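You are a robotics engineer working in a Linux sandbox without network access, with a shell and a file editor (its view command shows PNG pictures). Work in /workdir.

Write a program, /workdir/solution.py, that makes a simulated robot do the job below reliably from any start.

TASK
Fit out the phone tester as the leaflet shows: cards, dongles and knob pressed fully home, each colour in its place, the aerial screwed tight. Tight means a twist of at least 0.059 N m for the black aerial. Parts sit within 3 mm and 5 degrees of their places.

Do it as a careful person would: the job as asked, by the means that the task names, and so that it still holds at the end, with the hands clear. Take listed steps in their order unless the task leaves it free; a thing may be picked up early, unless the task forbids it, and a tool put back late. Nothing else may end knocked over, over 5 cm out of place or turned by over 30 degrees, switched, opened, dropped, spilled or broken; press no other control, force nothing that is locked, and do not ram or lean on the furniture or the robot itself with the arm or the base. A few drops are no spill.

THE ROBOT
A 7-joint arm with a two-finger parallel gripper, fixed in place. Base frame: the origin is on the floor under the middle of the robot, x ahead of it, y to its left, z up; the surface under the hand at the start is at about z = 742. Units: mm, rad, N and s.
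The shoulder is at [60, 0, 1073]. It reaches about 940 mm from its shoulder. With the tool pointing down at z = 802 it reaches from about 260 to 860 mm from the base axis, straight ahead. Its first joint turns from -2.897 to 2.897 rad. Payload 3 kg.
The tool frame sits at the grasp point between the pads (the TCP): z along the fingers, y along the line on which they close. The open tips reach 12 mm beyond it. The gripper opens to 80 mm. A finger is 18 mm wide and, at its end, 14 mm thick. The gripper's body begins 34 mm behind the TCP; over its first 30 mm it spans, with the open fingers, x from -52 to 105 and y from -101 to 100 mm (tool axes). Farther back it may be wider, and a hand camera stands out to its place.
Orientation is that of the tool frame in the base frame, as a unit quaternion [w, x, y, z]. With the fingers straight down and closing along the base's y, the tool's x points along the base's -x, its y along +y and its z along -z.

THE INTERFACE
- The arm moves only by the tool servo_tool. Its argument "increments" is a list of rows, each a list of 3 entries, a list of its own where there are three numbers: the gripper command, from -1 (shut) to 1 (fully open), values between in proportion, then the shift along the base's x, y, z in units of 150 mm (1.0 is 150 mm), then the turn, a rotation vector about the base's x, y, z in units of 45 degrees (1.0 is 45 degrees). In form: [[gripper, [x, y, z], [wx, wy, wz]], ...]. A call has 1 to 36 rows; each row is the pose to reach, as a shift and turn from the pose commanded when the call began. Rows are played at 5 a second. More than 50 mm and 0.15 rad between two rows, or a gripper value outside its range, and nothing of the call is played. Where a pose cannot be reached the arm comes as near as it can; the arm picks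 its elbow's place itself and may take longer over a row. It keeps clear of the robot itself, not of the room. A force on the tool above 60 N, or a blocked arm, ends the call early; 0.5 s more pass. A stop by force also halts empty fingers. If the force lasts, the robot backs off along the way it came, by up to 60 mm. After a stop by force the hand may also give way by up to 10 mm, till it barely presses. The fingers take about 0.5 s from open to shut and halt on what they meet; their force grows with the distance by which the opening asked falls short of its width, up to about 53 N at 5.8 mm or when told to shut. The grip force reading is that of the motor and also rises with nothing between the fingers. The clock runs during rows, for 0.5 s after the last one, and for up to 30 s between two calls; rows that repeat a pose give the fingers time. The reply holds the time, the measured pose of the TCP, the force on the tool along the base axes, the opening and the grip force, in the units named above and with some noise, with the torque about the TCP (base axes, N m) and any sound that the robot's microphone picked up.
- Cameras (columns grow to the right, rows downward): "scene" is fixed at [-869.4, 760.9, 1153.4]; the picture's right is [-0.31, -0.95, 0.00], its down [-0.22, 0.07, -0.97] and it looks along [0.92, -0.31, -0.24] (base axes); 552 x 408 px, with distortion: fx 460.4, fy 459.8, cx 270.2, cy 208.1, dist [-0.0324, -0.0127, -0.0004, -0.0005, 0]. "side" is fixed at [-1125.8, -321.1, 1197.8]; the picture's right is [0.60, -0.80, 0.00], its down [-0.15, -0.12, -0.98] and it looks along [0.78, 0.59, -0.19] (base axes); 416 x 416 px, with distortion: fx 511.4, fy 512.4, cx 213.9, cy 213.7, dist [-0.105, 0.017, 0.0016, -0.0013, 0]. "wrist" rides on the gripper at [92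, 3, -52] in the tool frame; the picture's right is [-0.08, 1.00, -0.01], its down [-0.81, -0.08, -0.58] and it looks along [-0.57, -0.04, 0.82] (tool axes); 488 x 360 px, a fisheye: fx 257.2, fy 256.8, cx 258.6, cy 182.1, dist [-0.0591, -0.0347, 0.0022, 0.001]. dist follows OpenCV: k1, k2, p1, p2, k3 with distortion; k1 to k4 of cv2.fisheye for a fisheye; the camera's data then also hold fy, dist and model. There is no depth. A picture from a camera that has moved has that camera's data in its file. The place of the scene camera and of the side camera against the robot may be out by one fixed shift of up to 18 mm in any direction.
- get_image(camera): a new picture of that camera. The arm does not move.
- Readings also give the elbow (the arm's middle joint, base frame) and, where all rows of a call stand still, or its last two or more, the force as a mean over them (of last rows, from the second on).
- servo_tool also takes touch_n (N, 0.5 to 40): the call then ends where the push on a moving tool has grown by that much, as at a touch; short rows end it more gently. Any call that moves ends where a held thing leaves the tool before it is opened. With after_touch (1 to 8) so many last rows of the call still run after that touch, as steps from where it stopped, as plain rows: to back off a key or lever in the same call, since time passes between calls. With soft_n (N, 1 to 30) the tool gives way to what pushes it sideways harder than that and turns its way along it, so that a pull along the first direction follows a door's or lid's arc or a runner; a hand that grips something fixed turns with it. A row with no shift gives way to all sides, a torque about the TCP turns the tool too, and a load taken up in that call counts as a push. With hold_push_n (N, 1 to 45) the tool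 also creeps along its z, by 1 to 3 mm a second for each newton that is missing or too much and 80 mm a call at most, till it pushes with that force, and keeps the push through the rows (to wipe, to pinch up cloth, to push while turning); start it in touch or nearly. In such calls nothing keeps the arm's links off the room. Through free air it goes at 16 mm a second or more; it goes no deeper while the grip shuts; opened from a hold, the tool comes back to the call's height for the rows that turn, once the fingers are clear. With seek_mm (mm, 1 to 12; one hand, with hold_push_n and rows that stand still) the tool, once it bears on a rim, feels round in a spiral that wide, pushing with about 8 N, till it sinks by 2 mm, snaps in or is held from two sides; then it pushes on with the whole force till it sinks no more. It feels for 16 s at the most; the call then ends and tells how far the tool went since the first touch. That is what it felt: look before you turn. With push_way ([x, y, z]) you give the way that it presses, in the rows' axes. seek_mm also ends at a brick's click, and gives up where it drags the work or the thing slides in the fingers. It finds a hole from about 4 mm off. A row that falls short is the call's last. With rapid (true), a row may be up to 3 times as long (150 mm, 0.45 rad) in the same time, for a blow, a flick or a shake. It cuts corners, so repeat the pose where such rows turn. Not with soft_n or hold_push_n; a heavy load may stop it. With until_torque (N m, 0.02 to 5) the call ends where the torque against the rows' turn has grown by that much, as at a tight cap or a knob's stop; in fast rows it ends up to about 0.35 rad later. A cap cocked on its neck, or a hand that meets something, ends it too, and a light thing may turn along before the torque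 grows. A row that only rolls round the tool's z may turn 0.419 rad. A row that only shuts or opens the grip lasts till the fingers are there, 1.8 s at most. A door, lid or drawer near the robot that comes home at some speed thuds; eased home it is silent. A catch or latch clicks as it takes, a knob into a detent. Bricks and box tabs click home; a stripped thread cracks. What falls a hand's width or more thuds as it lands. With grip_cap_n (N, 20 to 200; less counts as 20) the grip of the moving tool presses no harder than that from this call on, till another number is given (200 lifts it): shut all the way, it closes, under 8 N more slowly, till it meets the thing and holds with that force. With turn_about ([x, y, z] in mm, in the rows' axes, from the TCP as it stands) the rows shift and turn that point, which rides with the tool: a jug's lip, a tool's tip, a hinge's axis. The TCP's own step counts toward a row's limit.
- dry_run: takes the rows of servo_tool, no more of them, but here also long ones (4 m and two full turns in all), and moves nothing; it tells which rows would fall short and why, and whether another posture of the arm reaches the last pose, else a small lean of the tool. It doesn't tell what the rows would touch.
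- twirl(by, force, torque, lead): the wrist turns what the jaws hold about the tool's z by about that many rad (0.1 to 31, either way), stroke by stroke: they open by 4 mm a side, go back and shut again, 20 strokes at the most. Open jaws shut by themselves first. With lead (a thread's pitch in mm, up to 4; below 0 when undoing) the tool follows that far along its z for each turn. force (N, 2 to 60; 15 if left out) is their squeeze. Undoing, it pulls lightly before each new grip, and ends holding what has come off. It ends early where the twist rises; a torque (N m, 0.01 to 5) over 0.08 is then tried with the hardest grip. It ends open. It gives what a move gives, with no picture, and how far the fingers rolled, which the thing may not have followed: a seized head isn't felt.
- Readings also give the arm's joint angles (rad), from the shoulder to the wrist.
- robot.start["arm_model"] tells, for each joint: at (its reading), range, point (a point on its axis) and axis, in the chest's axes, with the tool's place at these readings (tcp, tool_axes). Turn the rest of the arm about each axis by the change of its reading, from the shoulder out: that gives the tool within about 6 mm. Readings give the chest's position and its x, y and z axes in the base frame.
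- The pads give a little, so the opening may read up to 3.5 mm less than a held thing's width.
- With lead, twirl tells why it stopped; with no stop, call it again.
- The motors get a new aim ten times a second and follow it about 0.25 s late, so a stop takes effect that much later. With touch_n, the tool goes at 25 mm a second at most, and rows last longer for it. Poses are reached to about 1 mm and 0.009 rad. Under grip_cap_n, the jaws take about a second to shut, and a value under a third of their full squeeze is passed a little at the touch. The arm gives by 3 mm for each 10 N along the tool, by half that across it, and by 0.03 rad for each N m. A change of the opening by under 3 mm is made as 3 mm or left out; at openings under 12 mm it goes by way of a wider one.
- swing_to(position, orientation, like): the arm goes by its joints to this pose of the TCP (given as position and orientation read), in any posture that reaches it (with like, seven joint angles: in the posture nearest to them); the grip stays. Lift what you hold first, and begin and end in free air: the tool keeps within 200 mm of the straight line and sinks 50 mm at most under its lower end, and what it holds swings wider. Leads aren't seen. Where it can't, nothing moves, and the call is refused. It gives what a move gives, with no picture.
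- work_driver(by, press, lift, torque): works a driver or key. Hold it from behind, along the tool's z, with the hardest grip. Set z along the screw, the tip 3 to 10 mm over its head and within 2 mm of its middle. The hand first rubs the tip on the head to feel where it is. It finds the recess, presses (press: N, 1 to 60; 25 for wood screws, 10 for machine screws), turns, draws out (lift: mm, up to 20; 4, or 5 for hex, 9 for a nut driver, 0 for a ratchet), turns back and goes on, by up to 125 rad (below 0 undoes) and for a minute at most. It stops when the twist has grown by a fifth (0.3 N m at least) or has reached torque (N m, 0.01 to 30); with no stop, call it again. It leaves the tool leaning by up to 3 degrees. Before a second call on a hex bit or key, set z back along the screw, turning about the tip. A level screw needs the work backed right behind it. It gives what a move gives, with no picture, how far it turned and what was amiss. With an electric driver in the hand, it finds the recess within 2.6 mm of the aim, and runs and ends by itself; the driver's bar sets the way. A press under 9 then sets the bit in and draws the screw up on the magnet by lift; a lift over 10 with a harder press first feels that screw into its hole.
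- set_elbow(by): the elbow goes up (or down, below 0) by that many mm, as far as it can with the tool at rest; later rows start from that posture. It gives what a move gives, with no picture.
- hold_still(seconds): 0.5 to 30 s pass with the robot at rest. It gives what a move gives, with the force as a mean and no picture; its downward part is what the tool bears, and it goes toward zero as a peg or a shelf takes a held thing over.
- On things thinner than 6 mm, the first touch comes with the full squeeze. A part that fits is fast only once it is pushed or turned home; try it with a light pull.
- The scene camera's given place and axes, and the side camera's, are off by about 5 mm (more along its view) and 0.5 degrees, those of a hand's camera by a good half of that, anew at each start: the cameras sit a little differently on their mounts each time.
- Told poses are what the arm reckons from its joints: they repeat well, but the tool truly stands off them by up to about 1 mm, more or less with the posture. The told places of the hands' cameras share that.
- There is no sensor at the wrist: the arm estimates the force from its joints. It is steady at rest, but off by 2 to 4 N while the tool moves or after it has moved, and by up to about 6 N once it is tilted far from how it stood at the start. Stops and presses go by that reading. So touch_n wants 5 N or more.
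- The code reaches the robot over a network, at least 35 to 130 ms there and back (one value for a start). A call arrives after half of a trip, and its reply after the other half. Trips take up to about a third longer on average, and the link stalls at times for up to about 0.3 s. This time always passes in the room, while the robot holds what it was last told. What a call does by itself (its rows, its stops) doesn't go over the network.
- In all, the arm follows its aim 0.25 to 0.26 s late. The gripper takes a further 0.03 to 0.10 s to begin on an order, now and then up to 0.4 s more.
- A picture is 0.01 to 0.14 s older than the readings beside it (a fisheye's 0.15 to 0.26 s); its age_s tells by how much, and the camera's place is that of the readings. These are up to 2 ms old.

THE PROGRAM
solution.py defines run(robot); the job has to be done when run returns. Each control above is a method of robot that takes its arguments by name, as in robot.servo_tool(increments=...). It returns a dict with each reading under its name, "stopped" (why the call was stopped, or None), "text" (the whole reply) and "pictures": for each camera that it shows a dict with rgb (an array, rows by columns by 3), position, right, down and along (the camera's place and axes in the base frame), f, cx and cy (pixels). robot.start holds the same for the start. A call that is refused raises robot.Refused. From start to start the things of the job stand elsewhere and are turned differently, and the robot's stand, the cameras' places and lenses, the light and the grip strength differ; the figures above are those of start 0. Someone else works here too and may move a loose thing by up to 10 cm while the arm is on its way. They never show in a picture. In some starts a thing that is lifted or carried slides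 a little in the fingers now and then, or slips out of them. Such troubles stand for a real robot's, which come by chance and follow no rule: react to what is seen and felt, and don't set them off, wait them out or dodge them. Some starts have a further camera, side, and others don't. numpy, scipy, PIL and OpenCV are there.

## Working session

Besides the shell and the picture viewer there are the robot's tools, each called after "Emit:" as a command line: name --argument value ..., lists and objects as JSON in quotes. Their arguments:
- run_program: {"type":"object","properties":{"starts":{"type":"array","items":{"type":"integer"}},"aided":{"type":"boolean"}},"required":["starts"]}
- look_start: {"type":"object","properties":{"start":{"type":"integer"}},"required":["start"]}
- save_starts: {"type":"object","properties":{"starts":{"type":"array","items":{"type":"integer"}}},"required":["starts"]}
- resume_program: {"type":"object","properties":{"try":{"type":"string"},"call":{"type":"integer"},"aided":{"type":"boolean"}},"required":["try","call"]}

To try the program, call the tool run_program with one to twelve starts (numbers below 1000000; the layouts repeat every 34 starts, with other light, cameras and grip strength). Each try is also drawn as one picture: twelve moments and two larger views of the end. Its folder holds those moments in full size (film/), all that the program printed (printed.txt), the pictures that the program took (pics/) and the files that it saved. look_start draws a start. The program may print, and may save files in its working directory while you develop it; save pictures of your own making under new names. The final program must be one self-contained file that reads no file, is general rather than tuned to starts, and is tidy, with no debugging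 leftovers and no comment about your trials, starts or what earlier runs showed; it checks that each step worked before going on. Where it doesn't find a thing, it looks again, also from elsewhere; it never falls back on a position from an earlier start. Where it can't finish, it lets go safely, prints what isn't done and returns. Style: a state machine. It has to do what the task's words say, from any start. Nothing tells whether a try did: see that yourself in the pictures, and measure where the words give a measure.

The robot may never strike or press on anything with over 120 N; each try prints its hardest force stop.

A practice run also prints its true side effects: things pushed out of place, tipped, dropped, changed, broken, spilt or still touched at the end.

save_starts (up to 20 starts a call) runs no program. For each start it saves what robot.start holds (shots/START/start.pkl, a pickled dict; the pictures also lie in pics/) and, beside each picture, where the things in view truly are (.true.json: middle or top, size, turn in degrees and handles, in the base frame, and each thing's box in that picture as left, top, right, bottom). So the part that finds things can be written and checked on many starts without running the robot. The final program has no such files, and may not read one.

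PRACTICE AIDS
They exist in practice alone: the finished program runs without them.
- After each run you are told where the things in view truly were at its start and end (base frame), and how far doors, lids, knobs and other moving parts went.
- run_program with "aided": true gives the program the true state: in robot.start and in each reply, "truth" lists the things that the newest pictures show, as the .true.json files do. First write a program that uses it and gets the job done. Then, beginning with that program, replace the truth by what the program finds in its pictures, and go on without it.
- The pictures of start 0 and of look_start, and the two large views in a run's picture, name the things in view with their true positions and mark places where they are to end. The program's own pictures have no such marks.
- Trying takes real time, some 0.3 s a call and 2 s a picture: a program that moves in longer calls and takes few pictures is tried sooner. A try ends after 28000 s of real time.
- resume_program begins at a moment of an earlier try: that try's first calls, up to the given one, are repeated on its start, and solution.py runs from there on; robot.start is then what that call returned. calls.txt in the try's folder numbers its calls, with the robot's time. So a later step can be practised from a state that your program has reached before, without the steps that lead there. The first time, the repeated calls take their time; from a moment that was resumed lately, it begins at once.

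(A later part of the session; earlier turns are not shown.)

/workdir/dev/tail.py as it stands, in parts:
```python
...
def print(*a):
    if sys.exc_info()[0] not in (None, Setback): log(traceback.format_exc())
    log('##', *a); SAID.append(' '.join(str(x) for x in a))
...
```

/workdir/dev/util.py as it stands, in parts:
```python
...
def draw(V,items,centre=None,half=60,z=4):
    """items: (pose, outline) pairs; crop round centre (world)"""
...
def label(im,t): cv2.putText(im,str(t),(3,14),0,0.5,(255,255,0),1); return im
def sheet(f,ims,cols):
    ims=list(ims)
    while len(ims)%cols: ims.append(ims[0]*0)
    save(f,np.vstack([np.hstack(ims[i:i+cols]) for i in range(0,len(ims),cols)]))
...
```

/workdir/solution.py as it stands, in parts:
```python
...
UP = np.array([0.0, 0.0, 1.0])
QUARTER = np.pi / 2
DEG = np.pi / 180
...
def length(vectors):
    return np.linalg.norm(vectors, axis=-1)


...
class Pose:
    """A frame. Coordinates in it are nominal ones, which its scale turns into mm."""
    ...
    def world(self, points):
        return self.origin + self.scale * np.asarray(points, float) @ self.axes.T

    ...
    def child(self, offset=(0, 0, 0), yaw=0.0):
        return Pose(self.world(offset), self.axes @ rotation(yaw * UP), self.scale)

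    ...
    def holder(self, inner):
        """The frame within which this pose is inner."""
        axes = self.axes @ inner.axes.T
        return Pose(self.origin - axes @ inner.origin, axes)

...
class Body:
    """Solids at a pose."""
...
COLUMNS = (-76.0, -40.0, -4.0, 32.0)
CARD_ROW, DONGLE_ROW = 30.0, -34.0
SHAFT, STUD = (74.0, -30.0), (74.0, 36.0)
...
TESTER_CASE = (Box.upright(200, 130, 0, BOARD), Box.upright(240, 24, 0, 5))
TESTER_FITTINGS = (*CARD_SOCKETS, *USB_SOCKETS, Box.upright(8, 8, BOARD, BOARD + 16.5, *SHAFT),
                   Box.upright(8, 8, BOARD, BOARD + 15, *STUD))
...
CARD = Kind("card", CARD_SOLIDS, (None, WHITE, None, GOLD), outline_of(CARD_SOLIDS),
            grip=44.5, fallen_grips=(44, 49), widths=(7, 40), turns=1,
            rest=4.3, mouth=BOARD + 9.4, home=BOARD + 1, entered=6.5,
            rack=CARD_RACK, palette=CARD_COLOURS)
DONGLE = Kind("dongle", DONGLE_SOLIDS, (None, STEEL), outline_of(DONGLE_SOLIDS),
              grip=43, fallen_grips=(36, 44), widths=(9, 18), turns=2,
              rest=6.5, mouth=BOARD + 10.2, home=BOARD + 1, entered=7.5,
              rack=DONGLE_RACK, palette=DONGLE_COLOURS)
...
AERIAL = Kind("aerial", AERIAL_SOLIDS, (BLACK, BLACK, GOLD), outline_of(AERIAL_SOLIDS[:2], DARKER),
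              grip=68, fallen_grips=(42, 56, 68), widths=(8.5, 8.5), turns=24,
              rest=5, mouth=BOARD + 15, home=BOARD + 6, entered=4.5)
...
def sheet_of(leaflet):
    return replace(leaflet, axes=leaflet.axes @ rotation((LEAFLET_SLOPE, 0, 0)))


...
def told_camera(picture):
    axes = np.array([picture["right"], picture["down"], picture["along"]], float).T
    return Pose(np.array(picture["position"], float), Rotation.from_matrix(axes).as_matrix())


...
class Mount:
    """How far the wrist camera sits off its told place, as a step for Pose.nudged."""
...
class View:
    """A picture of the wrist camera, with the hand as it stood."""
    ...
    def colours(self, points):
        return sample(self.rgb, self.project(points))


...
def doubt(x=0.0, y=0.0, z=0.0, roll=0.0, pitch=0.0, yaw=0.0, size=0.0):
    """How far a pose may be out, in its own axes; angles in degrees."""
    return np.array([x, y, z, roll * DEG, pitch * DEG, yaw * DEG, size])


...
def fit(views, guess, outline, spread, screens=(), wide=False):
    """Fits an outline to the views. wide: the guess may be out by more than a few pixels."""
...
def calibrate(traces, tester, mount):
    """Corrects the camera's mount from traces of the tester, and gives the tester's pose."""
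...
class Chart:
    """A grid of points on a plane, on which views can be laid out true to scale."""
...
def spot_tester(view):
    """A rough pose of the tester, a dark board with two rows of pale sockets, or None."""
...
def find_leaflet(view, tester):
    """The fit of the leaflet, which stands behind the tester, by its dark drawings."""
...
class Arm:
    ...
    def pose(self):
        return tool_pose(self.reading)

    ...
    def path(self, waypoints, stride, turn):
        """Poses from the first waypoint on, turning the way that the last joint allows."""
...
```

Emit:
run_program --starts '[204,205,206,207,208,209,210,211,212,213,214,215]'

```text
start 204: the program ran to its end; ended at 700 s after 344 calls; force stops 0; side effects: none; picture: runs/036_start204/film.png
truly, at the start (base frame, mm): green test card middle [-6.0, 685.0, 771.0], turned 102.0 degrees; red test card middle [13.0, 593.0, 771.0], turned 102.0 degrees; black test card middle [-16.0, 731.0, 771.0], turned -78.0 degrees; blue test card middle [3.0, 640.0, 771.0], turned 102.0 degrees; yellow dongle middle [356.0, 762.0, 774.0], turned 102.0 degrees; orange dongle middle [346.0, 808.0, 774.0], turned -78.0 degrees; white dongle middle [365.0, 716.0, 774.0], turned 102.0 degrees; purple dongle middle [375.0, 670.0, 774.0], turned -78.0 degrees; black aerial middle [233.0, 593.0, 787.0], turned 4.0 degrees; silver knob middle [25.0, 498.0, 750.0], turned -90.0 degrees
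truly, at the end (base frame, mm): green test card middle [98.0, 735.0, 795.0], turned 12.0 degrees; red test card middle [134.0, 743.0, 796.0], turned 12.0 degrees; black test card middle [171.0, 751.0, 795.0], turned 12.0 degrees; blue test card middle [206.0, 757.0, 795.0], turned 12.0 degrees; yellow dongle middle [111.0, 672.0, 794.0], turned 12.0 degrees; orange dongle middle [148.0, 679.0, 794.0], turned 12.0 degrees; white dongle middle [183.0, 687.0, 794.0], turned 12.0 degrees; purple dongle middle [220.0, 694.0, 794.0], turned -168.0 degrees; black aerial middle [247.0, 773.0, 814.0], turned 114.0 degrees; silver knob middle [261.0, 707.0, 781.0], turned -30.0 degrees; tester leaflet middle [202.0, 1008.0, 885.0], turned 9.0 degrees; duster middle [527.0, 775.0, 763.0], its own corners [[557.0, 792.0, 742.0], [483.0, 850.0, 743.0], [537.0, 849.0, 763.0], [575.0, 681.0, 742.0]], 19% lying open
The tester is fitted out.

start 205: the program ran to its end; ended at 712 s after 347 calls; force stops 0; side effects: none; picture: runs/036_start205/film.png
truly, at the start (base frame, mm): green test card middle [296.0, 708.0, 763.0], turned -104.0 degrees; red test card middle [262.0, 568.0, 763.0], turned 76.0 degrees; black test card middle [284.0, 661.0, 763.0], turned 76.0 degrees; blue test card middle [273.0, 615.0, 763.0], turned 76.0 degrees; yellow dongle middle [633.0, 528.0, 766.0], turned 76.0 degrees; orange dongle middle [644.0, 575.0, 766.0], turned 76.0 degrees; white dongle middle [622.0, 481.0, 766.0], turned 76.0 degrees; purple dongle middle [655.0, 622.0, 766.0], turned 76.0 degrees; black aerial middle [469.0, 469.0, 779.0], turned -14.0 degrees; silver knob middle [594.0, 396.0, 742.0], turned -43.0 degrees
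truly, at the end (base frame, mm): green test card middle [398.0, 662.0, 787.0], turned -14.0 degrees; red test card middle [435.0, 653.0, 787.0], turned -14.0 degrees; black test card middle [471.0, 645.0, 787.0], turned -14.0 degrees; blue test card middle [508.0, 636.0, 788.0], turned -14.0 degrees; yellow dongle middle [383.0, 597.0, 787.0], turned -13.0 degrees; orange dongle middle [419.0, 588.0, 787.0], turned -14.0 degrees; white dongle middle [456.0, 579.0, 787.0], turned -14.0 degrees; purple dongle middle [492.0, 571.0, 787.0], turned 166.0 degrees; black aerial middle [552.0, 631.0, 808.0], turned 109.0 degrees; silver knob middle [536.0, 564.0, 773.0], turned 34.0 degrees; tester leaflet middle [648.0, 812.0, 867.0], turned -17.0 degrees; duster middle [804.0, 512.0, 754.0], its own corners [[839.0, 515.0, 734.0], [796.0, 600.0, 735.0], [845.0, 575.0, 754.0], [807.0, 407.0, 734.0]], 19% lying open
PICK knob: the jaws did not close on it
The tester is fitted out.

start 206: the program ran to its end; ended at 640 s after 352 calls; force stops 0; side effects: none; picture: runs/036_start206/film.png
truly, at the start (base frame, mm): green test card middle [469.0, 408.0, 765.0], turned 52.0 degrees; red test card middle [524.0, 477.0, 765.0], turned 52.0 degrees; black test card middle [551.0, 512.0, 765.0], turned -128.0 degrees; blue test card middle [497.0, 443.0, 765.0], turned 52.0 degrees; yellow dongle middle [842.0, 282.0, 768.0], turned -128.0 degrees; orange dongle middle [814.0, 248.0, 768.0], turned 52.0 degrees; white dongle middle [760.0, 179.0, 768.0], turned 52.0 degrees; purple dongle middle [787.0, 213.0, 768.0], turned -128.0 degrees; black aerial middle [613.0, 236.0, 780.0], turned -34.0 degrees; silver knob middle [644.0, 480.0,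 745.0], turned -33.0 degrees
truly, at the end (base frame, mm): green test card middle [633.0, 426.0, 787.0], turned -38.0 degrees; red test card middle [660.0, 404.0, 788.0], turned -38.0 degrees; black test card middle [687.0, 383.0, 787.0], turned -38.0 degrees; blue test card middle [714.0, 361.0, 787.0], turned -38.0 degrees; yellow dongle middle [595.0, 378.0, 787.0], turned 141.0 degrees; orange dongle middle [622.0, 357.0, 787.0], turned -39.0 degrees; white dongle middle [649.0, 335.0, 787.0], turned -38.0 degrees; purple dongle middle [676.0, 314.0, 787.0], turned 141.0 degrees; black aerial middle [749.0, 341.0, 806.0], turned 48.0 degrees; silver knob middle [710.0, 292.0, 774.0], turned 57.0 degrees; tester leaflet middle [908.0, 504.0, 865.0], turned -55.0 degrees; duster middle [935.0, 126.0, 759.0], its own corners [[967.0, 114.0, 739.0], [964.0, 208.0, 739.0], [998.0, 165.0, 759.0], [893.0, 29.0, 739.0]], 19% lying open
PICK orange dongle: it slipped out of the fingers
The tester is fitted out.

start 207: the program ran to its end; ended at 595 s after 281 calls; force stops 0; side effects: none; picture: runs/036_start207/film.png
truly, at the start (base frame, mm): green test card middle [109.0, 578.0, 764.0], turned 92.0 degrees; red test card middle [110.0, 535.0, 764.0], turned -88.0 degrees; black test card middle [108.0, 621.0, 764.0], turned -88.0 degrees; blue test card middle [112.0, 491.0, 764.0], turned -88.0 degrees; yellow dongle middle [477.0, 632.0, 766.0], turned 92.0 degrees; purple dongle middle [480.0, 546.0, 766.0], turned 92.0 degrees; white dongle middle [481.0, 503.0, 766.0], turned 92.0 degrees; orange dongle middle [479.0, 589.0, 766.0], turned 92.0 degrees; black aerial middle [338.0, 443.0, 778.0], turned 2.0 degrees; silver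 knob middle [543.0, 479.0, 745.0], turned 60.0 degrees; duster middle [650.0, 574.0, 758.0], its own corners [[682.0, 586.0, 738.0], [619.0, 656.0, 738.0], [673.0, 645.0, 758.0], [680.0, 473.0, 738.0]], 19% lying open
truly, at the end (base frame, mm): green test card middle [227.0, 608.0, 786.0], turned 2.0 degrees; red test card middle [260.0, 609.0, 786.0], turned 2.0 degrees; black test card middle [294.0, 610.0, 785.0], turned 2.0 degrees; blue test card middle [328.0, 611.0, 786.0], turned 2.0 degrees; yellow dongle middle [229.0, 548.0, 785.0], turned 2.0 degrees; purple dongle middle [262.0, 549.0, 785.0], turned 2.0 degrees; white dongle middle [296.0, 550.0, 785.0], turned 2.0 degrees; orange dongle middle [330.0, 551.0, 785.0], turned 2.0 degrees; black aerial middle [367.0, 618.0, 804.0], turned -65.0 degrees; silver knob middle [369.0, 556.0, 773.0], turned 135.0 degrees; tester leaflet middle [263.0, 839.0, 861.0], turned 6.0 degrees; duster middle [650.0, 574.0, 758.0], its own corners [[682.0, 586.0, 738.0], [619.0, 656.0, 738.0], [673.0, 645.0, 758.0], [680.0, 473.0, 738.0]], 19% lying open
The tester is fitted out.

start 208: the program ran to its end; ended at 545 s after 299 calls; force stops 0; side effects: none; picture: runs/036_start208/film.png
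truly, at the start (base frame, mm): green test card middle [428.0, 642.0, 766.0], turned -144.0 degrees; red test card middle [319.0, 562.0, 766.0], turned 36.0 degrees; black test card middle [356.0, 589.0, 766.0], turned -144.0 degrees; blue test card middle [391.0, 615.0, 766.0], turned -144.0 degrees; yellow dongle middle [611.0, 318.0, 768.0], turned 36.0 degrees; orange dongle middle [575.0, 291.0, 768.0], turned 36.0 degrees; white dongle middle [539.0, 264.0, 768.0], turned 36.0 degrees; purple dongle middle [648.0, 344.0, 768.0], turned 36.0 degrees; black aerial middle [410.0, 350.0, 781.0], turned -54.0 degrees; silver knob middle [524.0, 569.0, 746.0], turned 47.0 degrees
truly, at the end (base frame, mm): green test card middle [482.0, 539.0, 788.0], turned -54.0 degrees; red test card middle [503.0, 510.0, 789.0], turned -54.0 degrees; black test card middle [524.0, 481.0, 789.0], turned -54.0 degrees; blue test card middle [545.0, 453.0, 789.0], turned -54.0 degrees; yellow dongle middle [431.0, 501.0, 788.0], turned -54.0 degrees; orange dongle middle [452.0, 473.0, 788.0], turned -54.0 degrees; white dongle middle [473.0, 444.0, 788.0], turned -53.0 degrees; purple dongle middle [494.0, 416.0, 788.0], turned -54.0 degrees; black aerial middle [574.0, 423.0, 808.0], turned 56.0 degrees; silver knob middle [522.0, 385.0, 775.0], turned -14.0 degrees; tester leaflet middle [723.0, 645.0, 871.0], turned -40.0 degrees; duster middle [695.0, 168.0, 759.0], its own corners [[723.0, 147.0, 739.0], [745.0, 240.0, 739.0], [767.0, 189.0, 759.0], [629.0, 86.0, 739.0]], 19% lying open
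The tester is fitted out.

start 209: the program ran to its end; ended at 641 s after 336 calls; force stops 1, the hardest at 60 N; side effects: none; picture: runs/036_start209/film.png
truly, at the start (base frame, mm): green test card middle [239.0, 549.0, 760.0], turned 78.0 degrees; red test card middle [219.0, 458.0, 760.0], turned 78.0 degrees; black test card middle [248.0, 595.0, 760.0], turned -102.0 degrees; blue test card middle [229.0, 504.0, 760.0], turned 78.0 degrees; yellow dongle middle [591.0, 426.0, 762.0], turned 78.0 degrees; orange dongle middle [601.0, 472.0, 762.0], turned 78.0 degrees; white dongle middle [581.0, 381.0, 762.0], turned 78.0 degrees; purple dongle middle [610.0, 518.0, 762.0], turned 78.0 degrees; black aerial middle [429.0, 362.0, 775.0], turned -12.0 degrees; silver knob middle [362.0, 350.0, 739.0], turned 92.0 degrees
truly, at the end (base frame, mm): green test card middle [354.0, 553.0, 783.0], turned -12.0 degrees; red test card middle [390.0, 545.0, 783.0], turned -12.0 degrees; black test card middle [427.0, 537.0, 783.0], turned -12.0 degrees; blue test card middle [462.0, 530.0, 783.0], turned -12.0 degrees; yellow dongle middle [341.0, 489.0, 783.0], turned -12.0 degrees; orange dongle middle [377.0, 482.0, 783.0], turned -12.0 degrees; white dongle middle [413.0, 474.0, 783.0], turned -12.0 degrees; purple dongle middle [449.0, 466.0, 783.0], turned -12.0 degrees; black aerial middle [505.0, 527.0, 803.0], turned 75.0 degrees; silver knob middle [491.0, 461.0, 770.0], turned -178.0 degrees; tester leaflet middle [515.0, 781.0, 863.0], turned -5.0 degrees; duster middle [762.0, 415.0, 752.0], its own corners [[797.0, 418.0, 731.0], [752.0, 502.0, 732.0], [802.0, 478.0, 752.0], [768.0, 310.0, 731.0]], 19% lying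 open
INSERT blue card: it did not go in
The tester is fitted out.

start 210: the program ran to its end; ended at 648 s after 323 calls; force stops 0; side effects: none; picture: runs/036_start210/film.png
truly, at the start (base frame, mm): green test card middle [26.0, 646.0, 774.0], turned -87.0 degrees; red test card middle [28.0, 599.0, 774.0], turned 93.0 degrees; black test card middle [24.0, 692.0, 774.0], turned 93.0 degrees; blue test card middle [22.0, 740.0, 774.0], turned 93.0 degrees; yellow dongle middle [396.0, 662.0, 777.0], turned 93.0 degrees; orange dongle middle [394.0, 709.0, 777.0], turned 93.0 degrees; white dongle middle [398.0, 615.0, 777.0], turned 93.0 degrees; purple dongle middle [392.0, 756.0, 777.0], turned 93.0 degrees; black aerial middle [252.0, 568.0, 790.0], turned 4.0 degrees; silver knob middle [377.0, 568.0, 753.0], turned 106.0 degrees
truly, at the end (base frame, mm): green test card middle [136.0, 725.0, 798.0], turned 3.0 degrees; red test card middle [172.0, 727.0, 798.0], turned 3.0 degrees; black test card middle [209.0, 728.0, 798.0], turned 3.0 degrees; blue test card middle [246.0, 730.0, 798.0], turned 3.0 degrees; yellow dongle middle [139.0, 660.0, 797.0], turned 3.0 degrees; orange dongle middle [175.0, 661.0, 797.0], turned 2.0 degrees; white dongle middle [212.0, 663.0, 798.0], turned 3.0 degrees; purple dongle middle [248.0, 665.0, 797.0], turned -177.0 degrees; black aerial middle [288.0, 738.0, 818.0], turned -6.0 degrees; silver knob middle [291.0, 671.0, 784.0], turned -164.0 degrees; tester leaflet middle [230.0, 950.0, 870.0], turned 18.0 degrees; duster middle [565.0, 694.0, 766.0], its own corners [[597.0, 706.0, 746.0], [533.0, 776.0, 747.0], [587.0, 766.0, 766.0], [597.0, 594.0, 746.0]], 19% lying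 open
The tester is fitted out.

start 211: the program ran to its end; ended at 837 s after 452 calls; force stops 0; side effects: none; picture: runs/036_start211/film.png
truly, at the start (base frame, mm): green test card middle [183.0, 633.0, 773.0], turned 94.0 degrees; red test card middle [180.0, 677.0, 773.0], turned -86.0 degrees; black test card middle [190.0, 544.0, 773.0], turned 94.0 degrees; blue test card middle [187.0, 589.0, 773.0], turned 94.0 degrees; yellow dongle middle [559.0, 571.0, 776.0], turned -86.0 degrees; orange dongle middle [552.0, 660.0, 776.0], turned 94.0 degrees; white dongle middle [556.0, 615.0, 776.0], turned -86.0 degrees; purple dongle middle [549.0, 705.0, 776.0], turned 94.0 degrees; black aerial middle [418.0, 507.0, 788.0], turned 4.0 degrees
truly, at the end (base frame, mm): green test card middle [297.0, 668.0, 796.0], turned 4.0 degrees; red test card middle [332.0, 671.0, 797.0], turned 4.0 degrees; black test card middle [367.0, 674.0, 796.0], turned 4.0 degrees; blue test card middle [402.0, 676.0, 796.0], turned 4.0 degrees; yellow dongle middle [302.0, 606.0, 796.0], turned -176.0 degrees; orange dongle middle [337.0, 609.0, 796.0], turned -175.0 degrees; white dongle middle [372.0, 611.0, 796.0], turned -176.0 degrees; purple dongle middle [406.0, 614.0, 796.0], turned -176.0 degrees; black aerial middle [442.0, 685.0, 815.0], turned -96.0 degrees; silver knob middle [447.0, 621.0, 783.0], turned 91.0 degrees; tester leaflet middle [356.0, 930.0, 888.0], turned -11.0 degrees; duster middle [724.0, 651.0, 767.0], its own corners [[756.0, 664.0, 746.0], [690.0, 732.0, 747.0], [744.0, 723.0, 767.0], [758.0, 552.0, 746.0]], 19% lying open
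PICK yellow dongle: it slipped out of the fingers
PICK yellow dongle: it slipped out of the fingers
CARRY yellow dongle: it slipped out of the fingers
The tester is fitted out.

start 212: the program ran to its end; ended at 647 s after 333 calls; force stops 0; side effects: none; picture: runs/036_start212/film.png
truly, at the start (base frame, mm): green test card middle [91.0, 588.0, 770.0], turned 101.0 degrees; red test card middle [100.0, 541.0, 770.0], turned 101.0 degrees; black test card middle [83.0, 634.0, 770.0], turned 101.0 degrees; blue test card middle [74.0, 680.0, 770.0], turned -79.0 degrees; yellow dongle middle [464.0, 609.0, 773.0], turned 101.0 degrees; orange dongle middle [446.0, 702.0, 773.0], turned 101.0 degrees; white dongle middle [455.0, 656.0, 773.0], turned 101.0 degrees; purple dongle middle [438.0, 749.0, 773.0], turned 101.0 degrees; black aerial middle [340.0, 532.0, 786.0], turned 4.0 degrees; silver knob middle [450.0, 519.0, 749.0], turned 156.0 degrees; press base middle [-525.0, 567.0, 769.0], turned 11.0 degrees
truly, at the end (base frame, mm): green test card middle [188.0, 682.0, 794.0], turned 11.0 degrees; red test card middle [224.0, 688.0, 793.0], turned 11.0 degrees; black test card middle [260.0, 695.0, 793.0], turned 11.0 degrees; blue test card middle [296.0, 702.0, 794.0], turned 11.0 degrees; yellow dongle middle [200.0, 617.0, 793.0], turned 11.0 degrees; orange dongle middle [236.0, 624.0, 793.0], turned 11.0 degrees; white dongle middle [272.0, 631.0, 793.0], turned 11.0 degrees; purple dongle middle [309.0, 638.0, 793.0], turned -169.0 degrees; black aerial middle [338.0, 716.0, 813.0], turned -179.0 degrees; silver knob middle [350.0, 649.0, 780.0], turned -129.0 degrees; tester leaflet middle [228.0, 879.0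, 879.0], turned 11.0 degrees; duster middle [618.0, 712.0, 762.0], its own corners [[648.0, 728.0, 741.0], [575.0, 788.0, 742.0], [630.0, 786.0, 762.0], [663.0, 617.0, 741.0]], 19% lying open
The tester is fitted out.

start 213: the program ran to its end; ended at 629 s after 321 calls; force stops 0; side effects: none; picture: runs/036_start213/film.png
truly, at the start (base frame, mm): green test card middle [154.0, 642.0, 773.0], turned 92.0 degrees; red test card middle [158.0, 549.0, 773.0], turned 92.0 degrees; black test card middle [152.0, 688.0, 773.0], turned -88.0 degrees; blue test card middle [156.0, 597.0, 773.0], turned 92.0 degrees; yellow dongle middle [526.0, 611.0, 776.0], turned 92.0 degrees; purple dongle middle [522.0, 703.0, 776.0], turned 92.0 degrees; white dongle middle [524.0, 657.0, 776.0], turned 92.0 degrees; orange dongle middle [527.0, 564.0, 776.0], turned 92.0 degrees; black aerial middle [384.0, 508.0, 789.0], turned 2.0 degrees; silver knob middle [393.0, 761.0, 752.0], turned -153.0 degrees
truly, at the end (base frame, mm): green test card middle [267.0, 674.0, 796.0], turned 2.0 degrees; red test card middle [303.0, 675.0, 797.0], turned 2.0 degrees; black test card middle [339.0, 677.0, 796.0], turned 2.0 degrees; blue test card middle [375.0, 678.0, 796.0], turned 2.0 degrees; yellow dongle middle [269.0, 610.0, 796.0], turned 2.0 degrees; purple dongle middle [305.0, 611.0, 796.0], turned -178.0 degrees; white dongle middle [341.0, 613.0, 796.0], turned 2.0 degrees; orange dongle middle [378.0, 614.0, 796.0], turned 2.0 degrees; black aerial middle [417.0, 686.0, 816.0], turned -172.0 degrees; silver knob middle [420.0, 619.0, 783.0], turned -94.0 degrees; tester leaflet middle [381.0, 938.0, 869.0], turned -3.0 degrees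; duster middle [695.0, 641.0, 765.0], its own corners [[727.0, 653.0, 745.0], [664.0, 723.0, 746.0], [717.0, 713.0, 765.0], [726.0, 541.0, 745.0]], 19% lying open
The tester is fitted out.

start 214: the program ran to its end; ended at 647 s after 336 calls; force stops 0; side effects: none; picture: runs/036_start214/film.png
truly, at the start (base frame, mm): green test card middle [451.0, 504.0, 774.0], turned 56.0 degrees; red test card middle [427.0, 467.0, 774.0], turned -124.0 degrees; black test card middle [476.0, 541.0, 774.0], turned -124.0 degrees; blue test card middle [401.0, 429.0, 774.0], turned -124.0 degrees; yellow dongle middle [783.0, 335.0, 777.0], turned -124.0 degrees; purple dongle middle [709.0, 224.0, 777.0], turned -124.0 degrees; white dongle middle [734.0, 261.0, 777.0], turned 56.0 degrees; orange dongle middle [759.0, 298.0, 777.0], turned 56.0 degrees; black aerial middle [567.0, 258.0, 789.0], turned -36.0 degrees; silver knob middle [773.0, 378.0, 754.0], turned -134.0 degrees
truly, at the end (base frame, mm): green test card middle [562.0, 462.0, 797.0], turned -34.0 degrees; red test card middle [592.0, 442.0, 797.0], turned -34.0 degrees; black test card middle [621.0, 423.0, 796.0], turned -34.0 degrees; blue test card middle [650.0, 403.0, 796.0], turned -34.0 degrees; yellow dongle middle [528.0, 410.0, 796.0], turned 146.0 degrees; purple dongle middle [557.0, 391.0, 796.0], turned 146.0 degrees; white dongle middle [586.0, 371.0, 796.0], turned -34.0 degrees; orange dongle middle [615.0, 352.0, 796.0], turned -34.0 degrees; black aerial middle [687.0, 385.0, 815.0], turned -47.0 degrees; silver knob middle [651.0, 332.0, 783.0], turned -55.0 degrees; tester leaflet middle [836.0, 544.0, 879.0], turned -35.0 degrees; duster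 middle [888.0, 185.0, 767.0], its own corners [[921.0, 176.0, 747.0], [911.0, 270.0, 748.0], [948.0, 230.0, 767.0], [854.0, 86.0, 747.0]], 19% lying open
PICK knob: it is not where it was
The tester is fitted out.

start 215: the program ran to its end; ended at 605 s after 295 calls; force stops 0; side effects: none; picture: runs/036_start215/film.png
truly, at the start (base frame, mm): green test card middle [602.0, -91.0, 764.0], turned 9.0 degrees; red test card middle [647.0, -84.0, 764.0], turned -171.0 degrees; black test card middle [514.0, -104.0, 764.0], turned 9.0 degrees; blue test card middle [558.0, -97.0, 764.0], turned 9.0 degrees; yellow dongle middle [616.0, -463.0, 767.0], turned 9.0 degrees; orange dongle middle [660.0, -456.0, 767.0], turned 9.0 degrees; white dongle middle [571.0, -470.0, 767.0], turned 9.0 degrees; purple dongle middle [705.0, -449.0, 767.0], turned 9.0 degrees; black aerial middle [493.0, -343.0, 779.0], turned -77.0 degrees; silver knob middle [441.0, -171.0, 744.0], turned 15.0 degrees
truly, at the end (base frame, mm): green test card middle [648.0, -200.0, 788.0], turned -81.0 degrees; red test card middle [653.0, -235.0, 787.0], turned -81.0 degrees; black test card middle [658.0, -270.0, 787.0], turned -81.0 degrees; blue test card middle [664.0, -305.0, 787.0], turned -81.0 degrees; yellow dongle middle [586.0, -210.0, 786.0], turned 99.0 degrees; orange dongle middle [591.0, -245.0, 786.0], turned 99.0 degrees; white dongle middle [597.0, -280.0, 786.0], turned 99.0 degrees; purple dongle middle [602.0, -315.0, 786.0], turned -81.0 degrees; black aerial middle [676.0, -345.0, 806.0], turned -122.0 degrees; silver knob middle [612.0, -355.0, 773.0], turned 89.0 degrees; tester leaflet middle [925.0, -269.0, 865.0], turned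 -93.0 degrees; duster middle [666.0, -627.0, 757.0], its own corners [[681.0, -658.0, 737.0], [743.0, -587.0, 737.0], [739.0, -641.0, 757.0], [569.0, -670.0, 737.0]], 19% lying open
The tester is fitted out.
```

View /workdir/runs/036_start209/film.png

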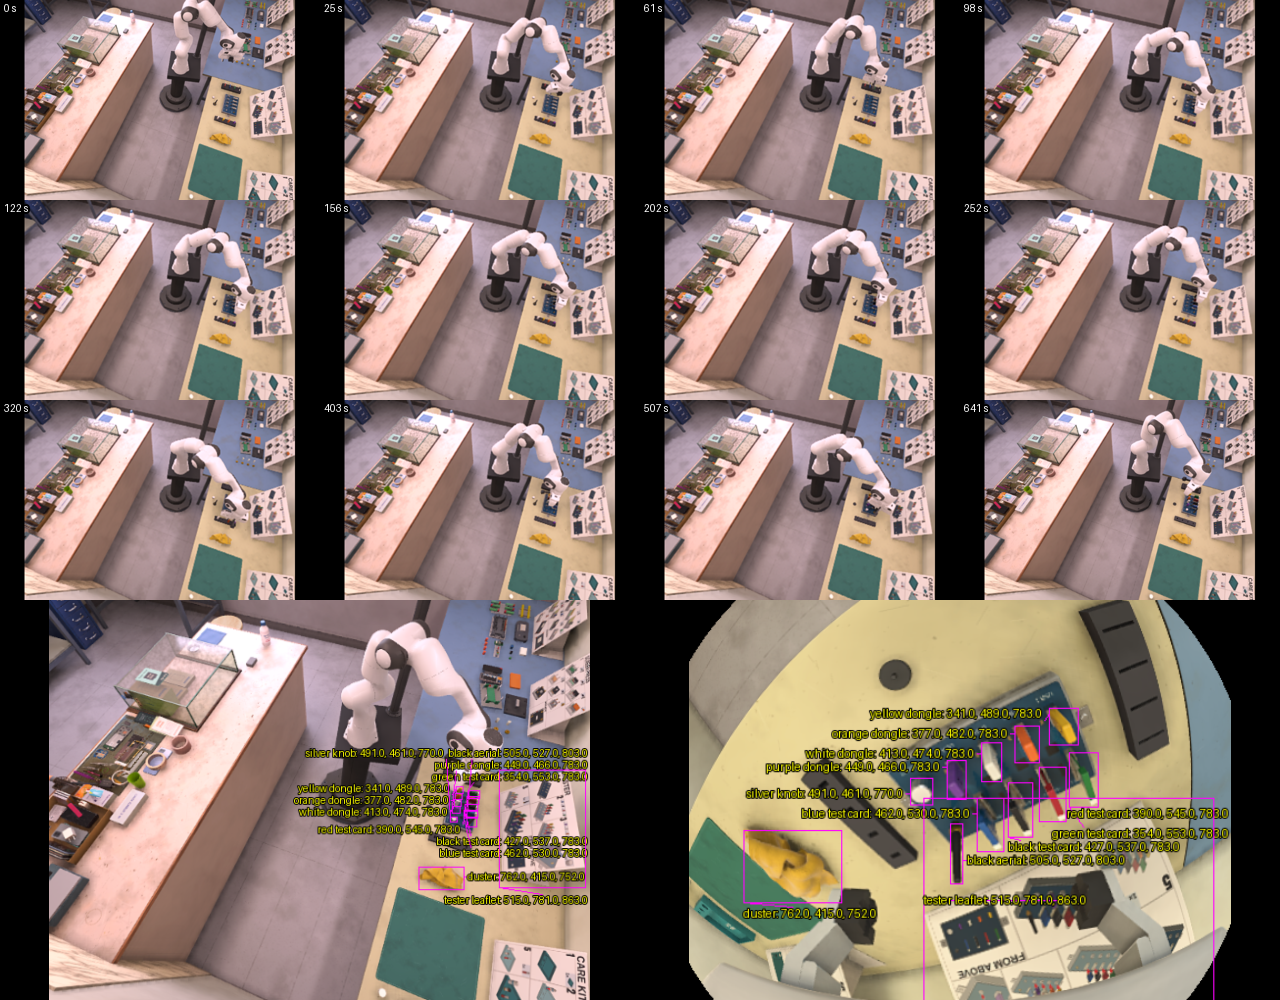

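```bash
cd /workdir && cp solution.py dev/solution_036.py; ls runs/036_start209 runs/036_start209/film; sed -n 28,75p runs/036_start209/calls.txt | cut -c1-200
```

```text
runs/036_start209:
calls.txt
film
film.png
pics
printed.txt
solution.py

runs/036_start209/film:
00_0s.png
01_25s.png
02_61s.png
03_98s.png
04_122s.png
05_156s.png
06_202s.png
07_252s.png
08_320s.png
09_403s.png
10_507s.png
11_641s.png
28 56.3 s servo_tool
29 56.4 s dry_run
30 60.1 s servo_tool
31 60.2 s get_image
32 61.5 s servo_tool
33 63.8 s servo_tool
34 65.0 s servo_tool
35 66.8 s servo_tool
36 66.8 s dry_run
37 70.6 s servo_tool
38 70.7 s get_image
39 72.3 s servo_tool
40 74.8 s servo_tool
41 76.0 s servo_tool
42 77.2 s servo_tool
43 78.3 s servo_tool
44 79.5 s servo_tool
45 80.9 s servo_tool
46 97.8 s servo_tool
47 99.8 s servo_tool
48 99.9 s dry_run
49 101.4 s servo_tool
50 101.5 s get_image
51 103.1 s servo_tool
52 105.8 s servo_tool
53 107.0 s servo_tool
54 108.1 s servo_tool
55 109.3 s servo_tool
56 110.4 s servo_tool
57 111.6 s servo_tool
58 112.8 s servo_tool
59 113.9 s servo_tool
60 115.1 s servo_tool
61 116.2 s servo_tool
62 117.4 s servo_tool
63 118.6 s servo_tool
64 119.9 s servo_tool
65 121.5 s servo_tool
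66 123.1 s servo_tool
67 130.4 s servo_tool
68 130.5 s dry_run
69 134.3 s servo_tool
70 135.6 s set_elbow
71 135.7 s get_image
72 136.9 s servo_tool
73 139.5 s servo_tool
74 140.7 s servo_tool
75 141.8 s servo_tool
```

```bash
cd /workdir && ls runs/036_start209/pics | head -30; cat runs/036_start209/pics/$(ls runs/036_start209/pics | grep json | sed -n 8p); sed -n 1,60p dev/util.py
```

```text
000_scene.json
000_scene.png
000_side.json
000_side.png
000_wrist.json
000_wrist.png
001_wrist.json
001_wrist.png
005_wrist.json
005_wrist.png
009_wrist.json
009_wrist.png
012_wrist.json
012_wrist.png
017_wrist.json
017_wrist.png
022_wrist.json
022_wrist.png
025_wrist.json
025_wrist.png
029_wrist.json
029_wrist.png
033_wrist.json
033_wrist.png
038_wrist.json
038_wrist.png
047_wrist.json
047_wrist.png
062_wrist.json
062_wrist.png
{"position": [382.0, 450.9, 949.1], "right": [-0.9544, 0.297, -0.0284], "down": [0.2777, 0.9192, 0.2795], "along": [0.1092, 0.2589, -0.9598], "f": 266.3, "cx": 234.9, "cy": 190.8, "fy": 265.9, "dist": [-0.055, -0.0214, 0.0054, 0.0011], "model": "fisheye", "age_s": 0.178}from sol import *
import pickle,time,sys
from cam import save
def draw(V,items,centre=None,half=60,z=4):
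    """items: (pose, outline) pairs; crop round centre (world)"""
    im=cv2.resize(V.rgb.astype(np.uint8),None,fx=z,fy=z,interpolation=cv2.INTER_CUBIC)
    for k,(pose,ol) in enumerate(items):
        e=ol(pose.local(V.eye)); px=V.project(pose.world(e.points))
        for p in px: cv2.circle(im,tuple(np.round((p+.5)*z-.5).astype(int).tolist()),0 if z<3 else 1,[(0,255,0),(255,0,255),(255,255,0)][k%3],-1)
    if centre is not None:
        c=np.round(V.project(centre)*z).astype(int); h=int(half*z); c=np.clip(c,0,[im.shape[1],im.shape[0]])
        im=np.pad(im,((h,h),(h,h),(0,0)))[c[1]:c[1]+2*h,c[0]:c[0]+2*h]
    return np.ascontiguousarray(im[::-1,::-1])
def label(im,t): cv2.putText(im,str(t),(3,14),0,0.5,(255,255,0),1); return im
def sheet(f,ims,cols):
    ims=list(ims)
    while len(ims)%cols: ims.append(ims[0]*0)
    save(f,np.vstack([np.hstack(ims[i:i+cols]) for i in range(0,len(ims),cols)]))
def old(s):
    d=pickle.load(open(f'/workdir/runs/006_start{s}/views.pkl','rb')); m=Mount()
    Vs=[View(v,tool_pose({'position':v['tcp'],'orientation':v['q']}),80,m) for v in d['views']]
    T=spot_tester(Vs[0]); use=Vs[:2]+Vs[4:11]
    for k in range(2):
        tr=[t for V in use for t in fit([V],T,tester_outline,doubt(5,5,5,yaw=1) if k==0 else doubt(1,1,1),wide=k==0).traces]
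        T=calibrate(tr,T,m)
    return Vs,T,{t['name']:t for t in d['truth']}
np.set_printoptions(precision=2,suppress=True,linewidth=170)
import glob,os
class Run:
    def __init__(s,d):
        s.name=os.path.basename(d.rstrip('/')); s.d=D=pickle.load(open(d+'/rec.pkl','rb')); st=D['start']
        s.mount=Mount(); s.mount.error=D['mount']; s.cam=told_camera(st['pictures']['wrist']).within(tool_pose(st))
        P=lambda v:v and Pose(**v)
        s.tester=P(D['tester']); s.leaflet=P(D['leaflet']); s.racks={k:P(v) for k,v in D['racks'].items()}
        s.K={k.name:k for k in (CARD,DONGLE,KNOB,AERIAL)}; s.V=[]; s.truth0={t['name']:t for t in st.get('truth',[])}
        for r in D['rec']:
            V=View(r['pic'],told_camera(r['pic']).holder(s.cam),r['width'],s.mount)
            V.n,V.state,V.part,V.held,V.pose,V.home,V.width=r['n'],r['state'],r['part'],P(r['held']),P(r['pose']),P(r['home']),r['width']
            V.truth={short(t['name']):t for t in r['truth'] or []}; V.kind=V.part and s.K[V.part.split()[-1]]; s.V.append(V)
            V.paints,V.visit,V.parts=r.get('paints'),r.get('visit'),r.get('parts'); V.bodies=[Body(P(p),eval(n)) for p,n in r.get('bodies',[])]
        s.truth0={short(n):t for n,t in s.truth0.items()}
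        for V in s.of('SURVEY','LOCATE','READ','INVENTORY'): s.truth0={**V.truth,**s.truth0}
    def of(s,*states): return [V for V in s.V if V.state in states]
def short(n): return n.replace(' test','').replace('silver ','').replace('black aerial','aerial')
def runs(pat): return (Run(d) for d in sorted(glob.glob('/workdir/runs/'+pat),key=lambda d:(d.split('_start')[0],int(d.split('_start')[1].split('_')[0]))) if os.path.exists(d+'/rec.pkl'))
from cam import grid
def orth(V,P,ra,rb,res,y=0,st=10):
    A,B=np.meshgrid(np.arange(ra[0],ra[1],res),np.arange(rb[1],rb[0],-res))
    im=cv2.remap(V.rgb,V.project(P.world(np.stack([A,A*0+y,B],-1))).astype(np.float32),None,cv2.INTER_CUBIC)
    return grid((255*(np.clip(im,0,255)/255)**.7).astype(np.uint8),ra,rb,res,st)
```

```bash
cd /workdir && cmp solution.py dev/solution_036.py && echo same && cd dev && cat > audit.py <<'E'
"""Offline audit of tail-free tries from their saved pictures: leaflet, end view, end tilts."""
from util import *
import json
from PIL import Image
CAM=None
def load(d):
    m=Mount(); out=[]
    fs=sorted(glob.glob(d+'/pics/*_wrist.json'),key=lambda f:int(os.path.basename(f).split('_')[0]))
    def pic(f): return {**json.load(open(f)),'rgb':np.array(Image.open(f[:-5]+'.png').convert('RGB'))}
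    c0=told_camera(pic(fs[0])); A=np.diag([-1.,1,-1]); cam=Pose(np.array([92.,3,-52]),A.T@c0.axes)
    return [View(p,told_camera(p).holder(cam),80,m) for p in map(pic,fs[1:])],m
leafs,ends=[],[]
for d in sorted(glob.glob('/workdir/runs/'+sys.argv[1])):
    Vs,m=load(d); k=next(i for i,V in enumerate(Vs) if spot_tester(V)); T=spot_tester(Vs[k]); use=Vs[k+1:k+8]
    for spread,wide in ((doubt(8,8,6,yaw=1.5,size=.02),True),(doubt(1,1,1),False)):
        fits=[fit([V],T,tester_outline,spread,wide=wide) for V in use]
        T=calibrate([f.traces[0] for f in fits if f.support>.7],T,m)
    L=find_leaflet(use[0],T).pose
    ch=Chart(sheet_of(L).child((0,165,0)),226,162,1.1); leafs.append(label(np.ascontiguousarray(use[0].colours(ch.points)[::-1].astype(np.uint8)),d[-3:]))
    ends.append(label(draw(Vs[-2],[],T.world((0,0,50)),102,2),d[-3:]))
    res=[]
    homes=[(K,T.child((x,row,K.home),QUARTER)) for K,row in ((CARD,CARD_ROW),(DONGLE,DONGLE_ROW)) for x in COLUMNS]+[(AERIAL,T.child((*STUD,AERIAL.home)))]
    for K,H in homes:
        sc=[Body(T,TESTER_CASE),Body(T,TESTER_FITTINGS)]+[Body(h,k_.solids) for k_,h in homes if h is not H]
        f=fit(Vs[-3:],H,K.outline,doubt(.7,.7,1.5,3,3,2*(K is not AERIAL)),sc,wide=True)
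        res.append((f.pose.tilt/DEG,length(f.pose.world(K.top/2*UP)-H.world(K.top/2*UP)),f.support))
    r=np.array(res); print(d[-3:],'tilt',r[:,0].round(0).astype(int),'max off %.1f'%r[:,1].max(),'min support %.2f'%r[:,2].min(),flush=True)
sheet('/workdir/v/audit_leaf.png',leafs,4); sheet('/workdir/v/audit_end.png',ends,4)
E
timeout 560 python3 audit.py '036*'; ls /workdir/v/audit*
```

```text
same
204 tilt [0 1 4 2 0 1 0 1 0] max off 1.4 min support 0.79
205 tilt [1 1 1 1 1 0 1 0 1] max off 1.7 min support 0.69
206 tilt [0 0 2 1 1 1 1 1 0] max off 2.2 min support 0.78
207 tilt [0 0 1 0 1 2 1 1 2] max off 1.9 min support 0.70
208 tilt [1 1 1 1 1 1 1 1 0] max off 1.6 min support 0.67
209 tilt [0 1 2 1 0 1 1 1 0] max off 1.0 min support 0.73
210 tilt [1 1 1 0 1 1 1 1 0] max off 1.0 min support 0.79
211 tilt [0 1 1 0 1 1 1 1 0] max off 1.5 min support 0.77
212 tilt [0 0 1 1 1 1 1 1 0] max off 1.2 min support 0.72
213 tilt [1 1 1 1 1 1 1 1 0] max off 1.5 min support 0.74
214 tilt [1 1 2 1 1 1 1 1 0] max off 0.8 min support 0.81
215 tilt [0 1 1 0 1 0 1 1 0] max off 1.9 min support 0.76
/workdir/v/audit_end.png
/workdir/v/audit_leaf.png
```

View /workdir/v/audit_leaf.png

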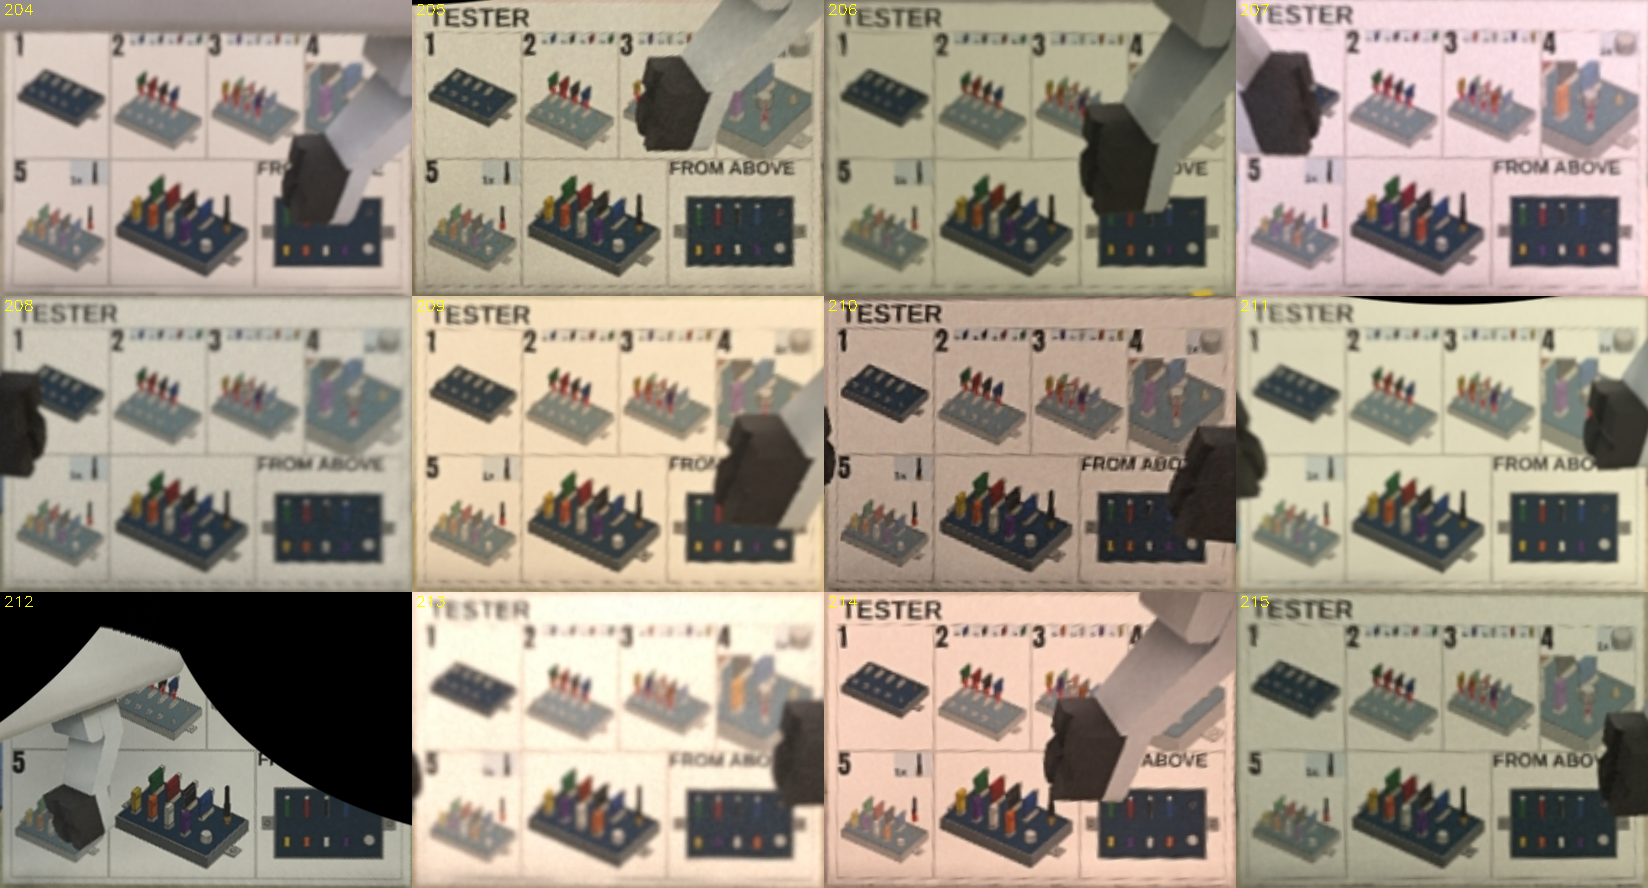

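View /workdir/v/audit_end.png

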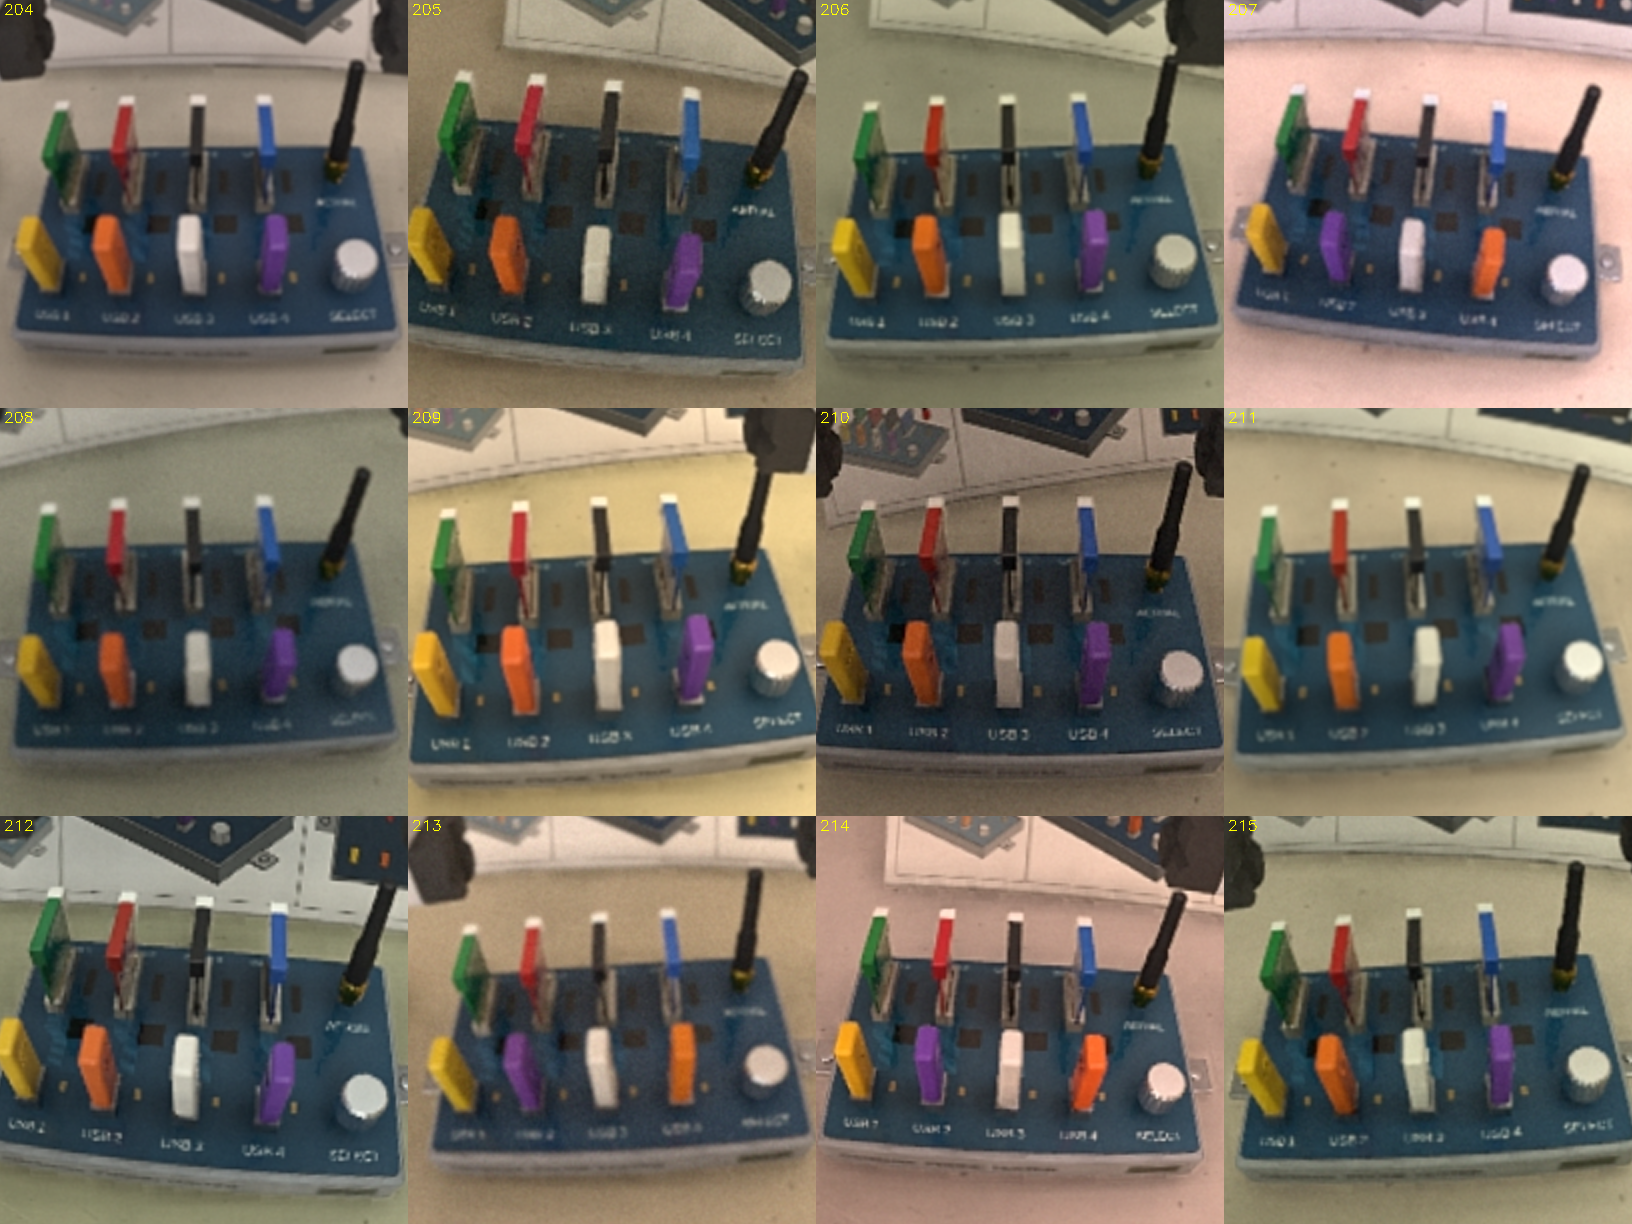

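```bash
cd /workdir; cmp solution.py dev/solution_036.py && echo same
```

```text
same
```

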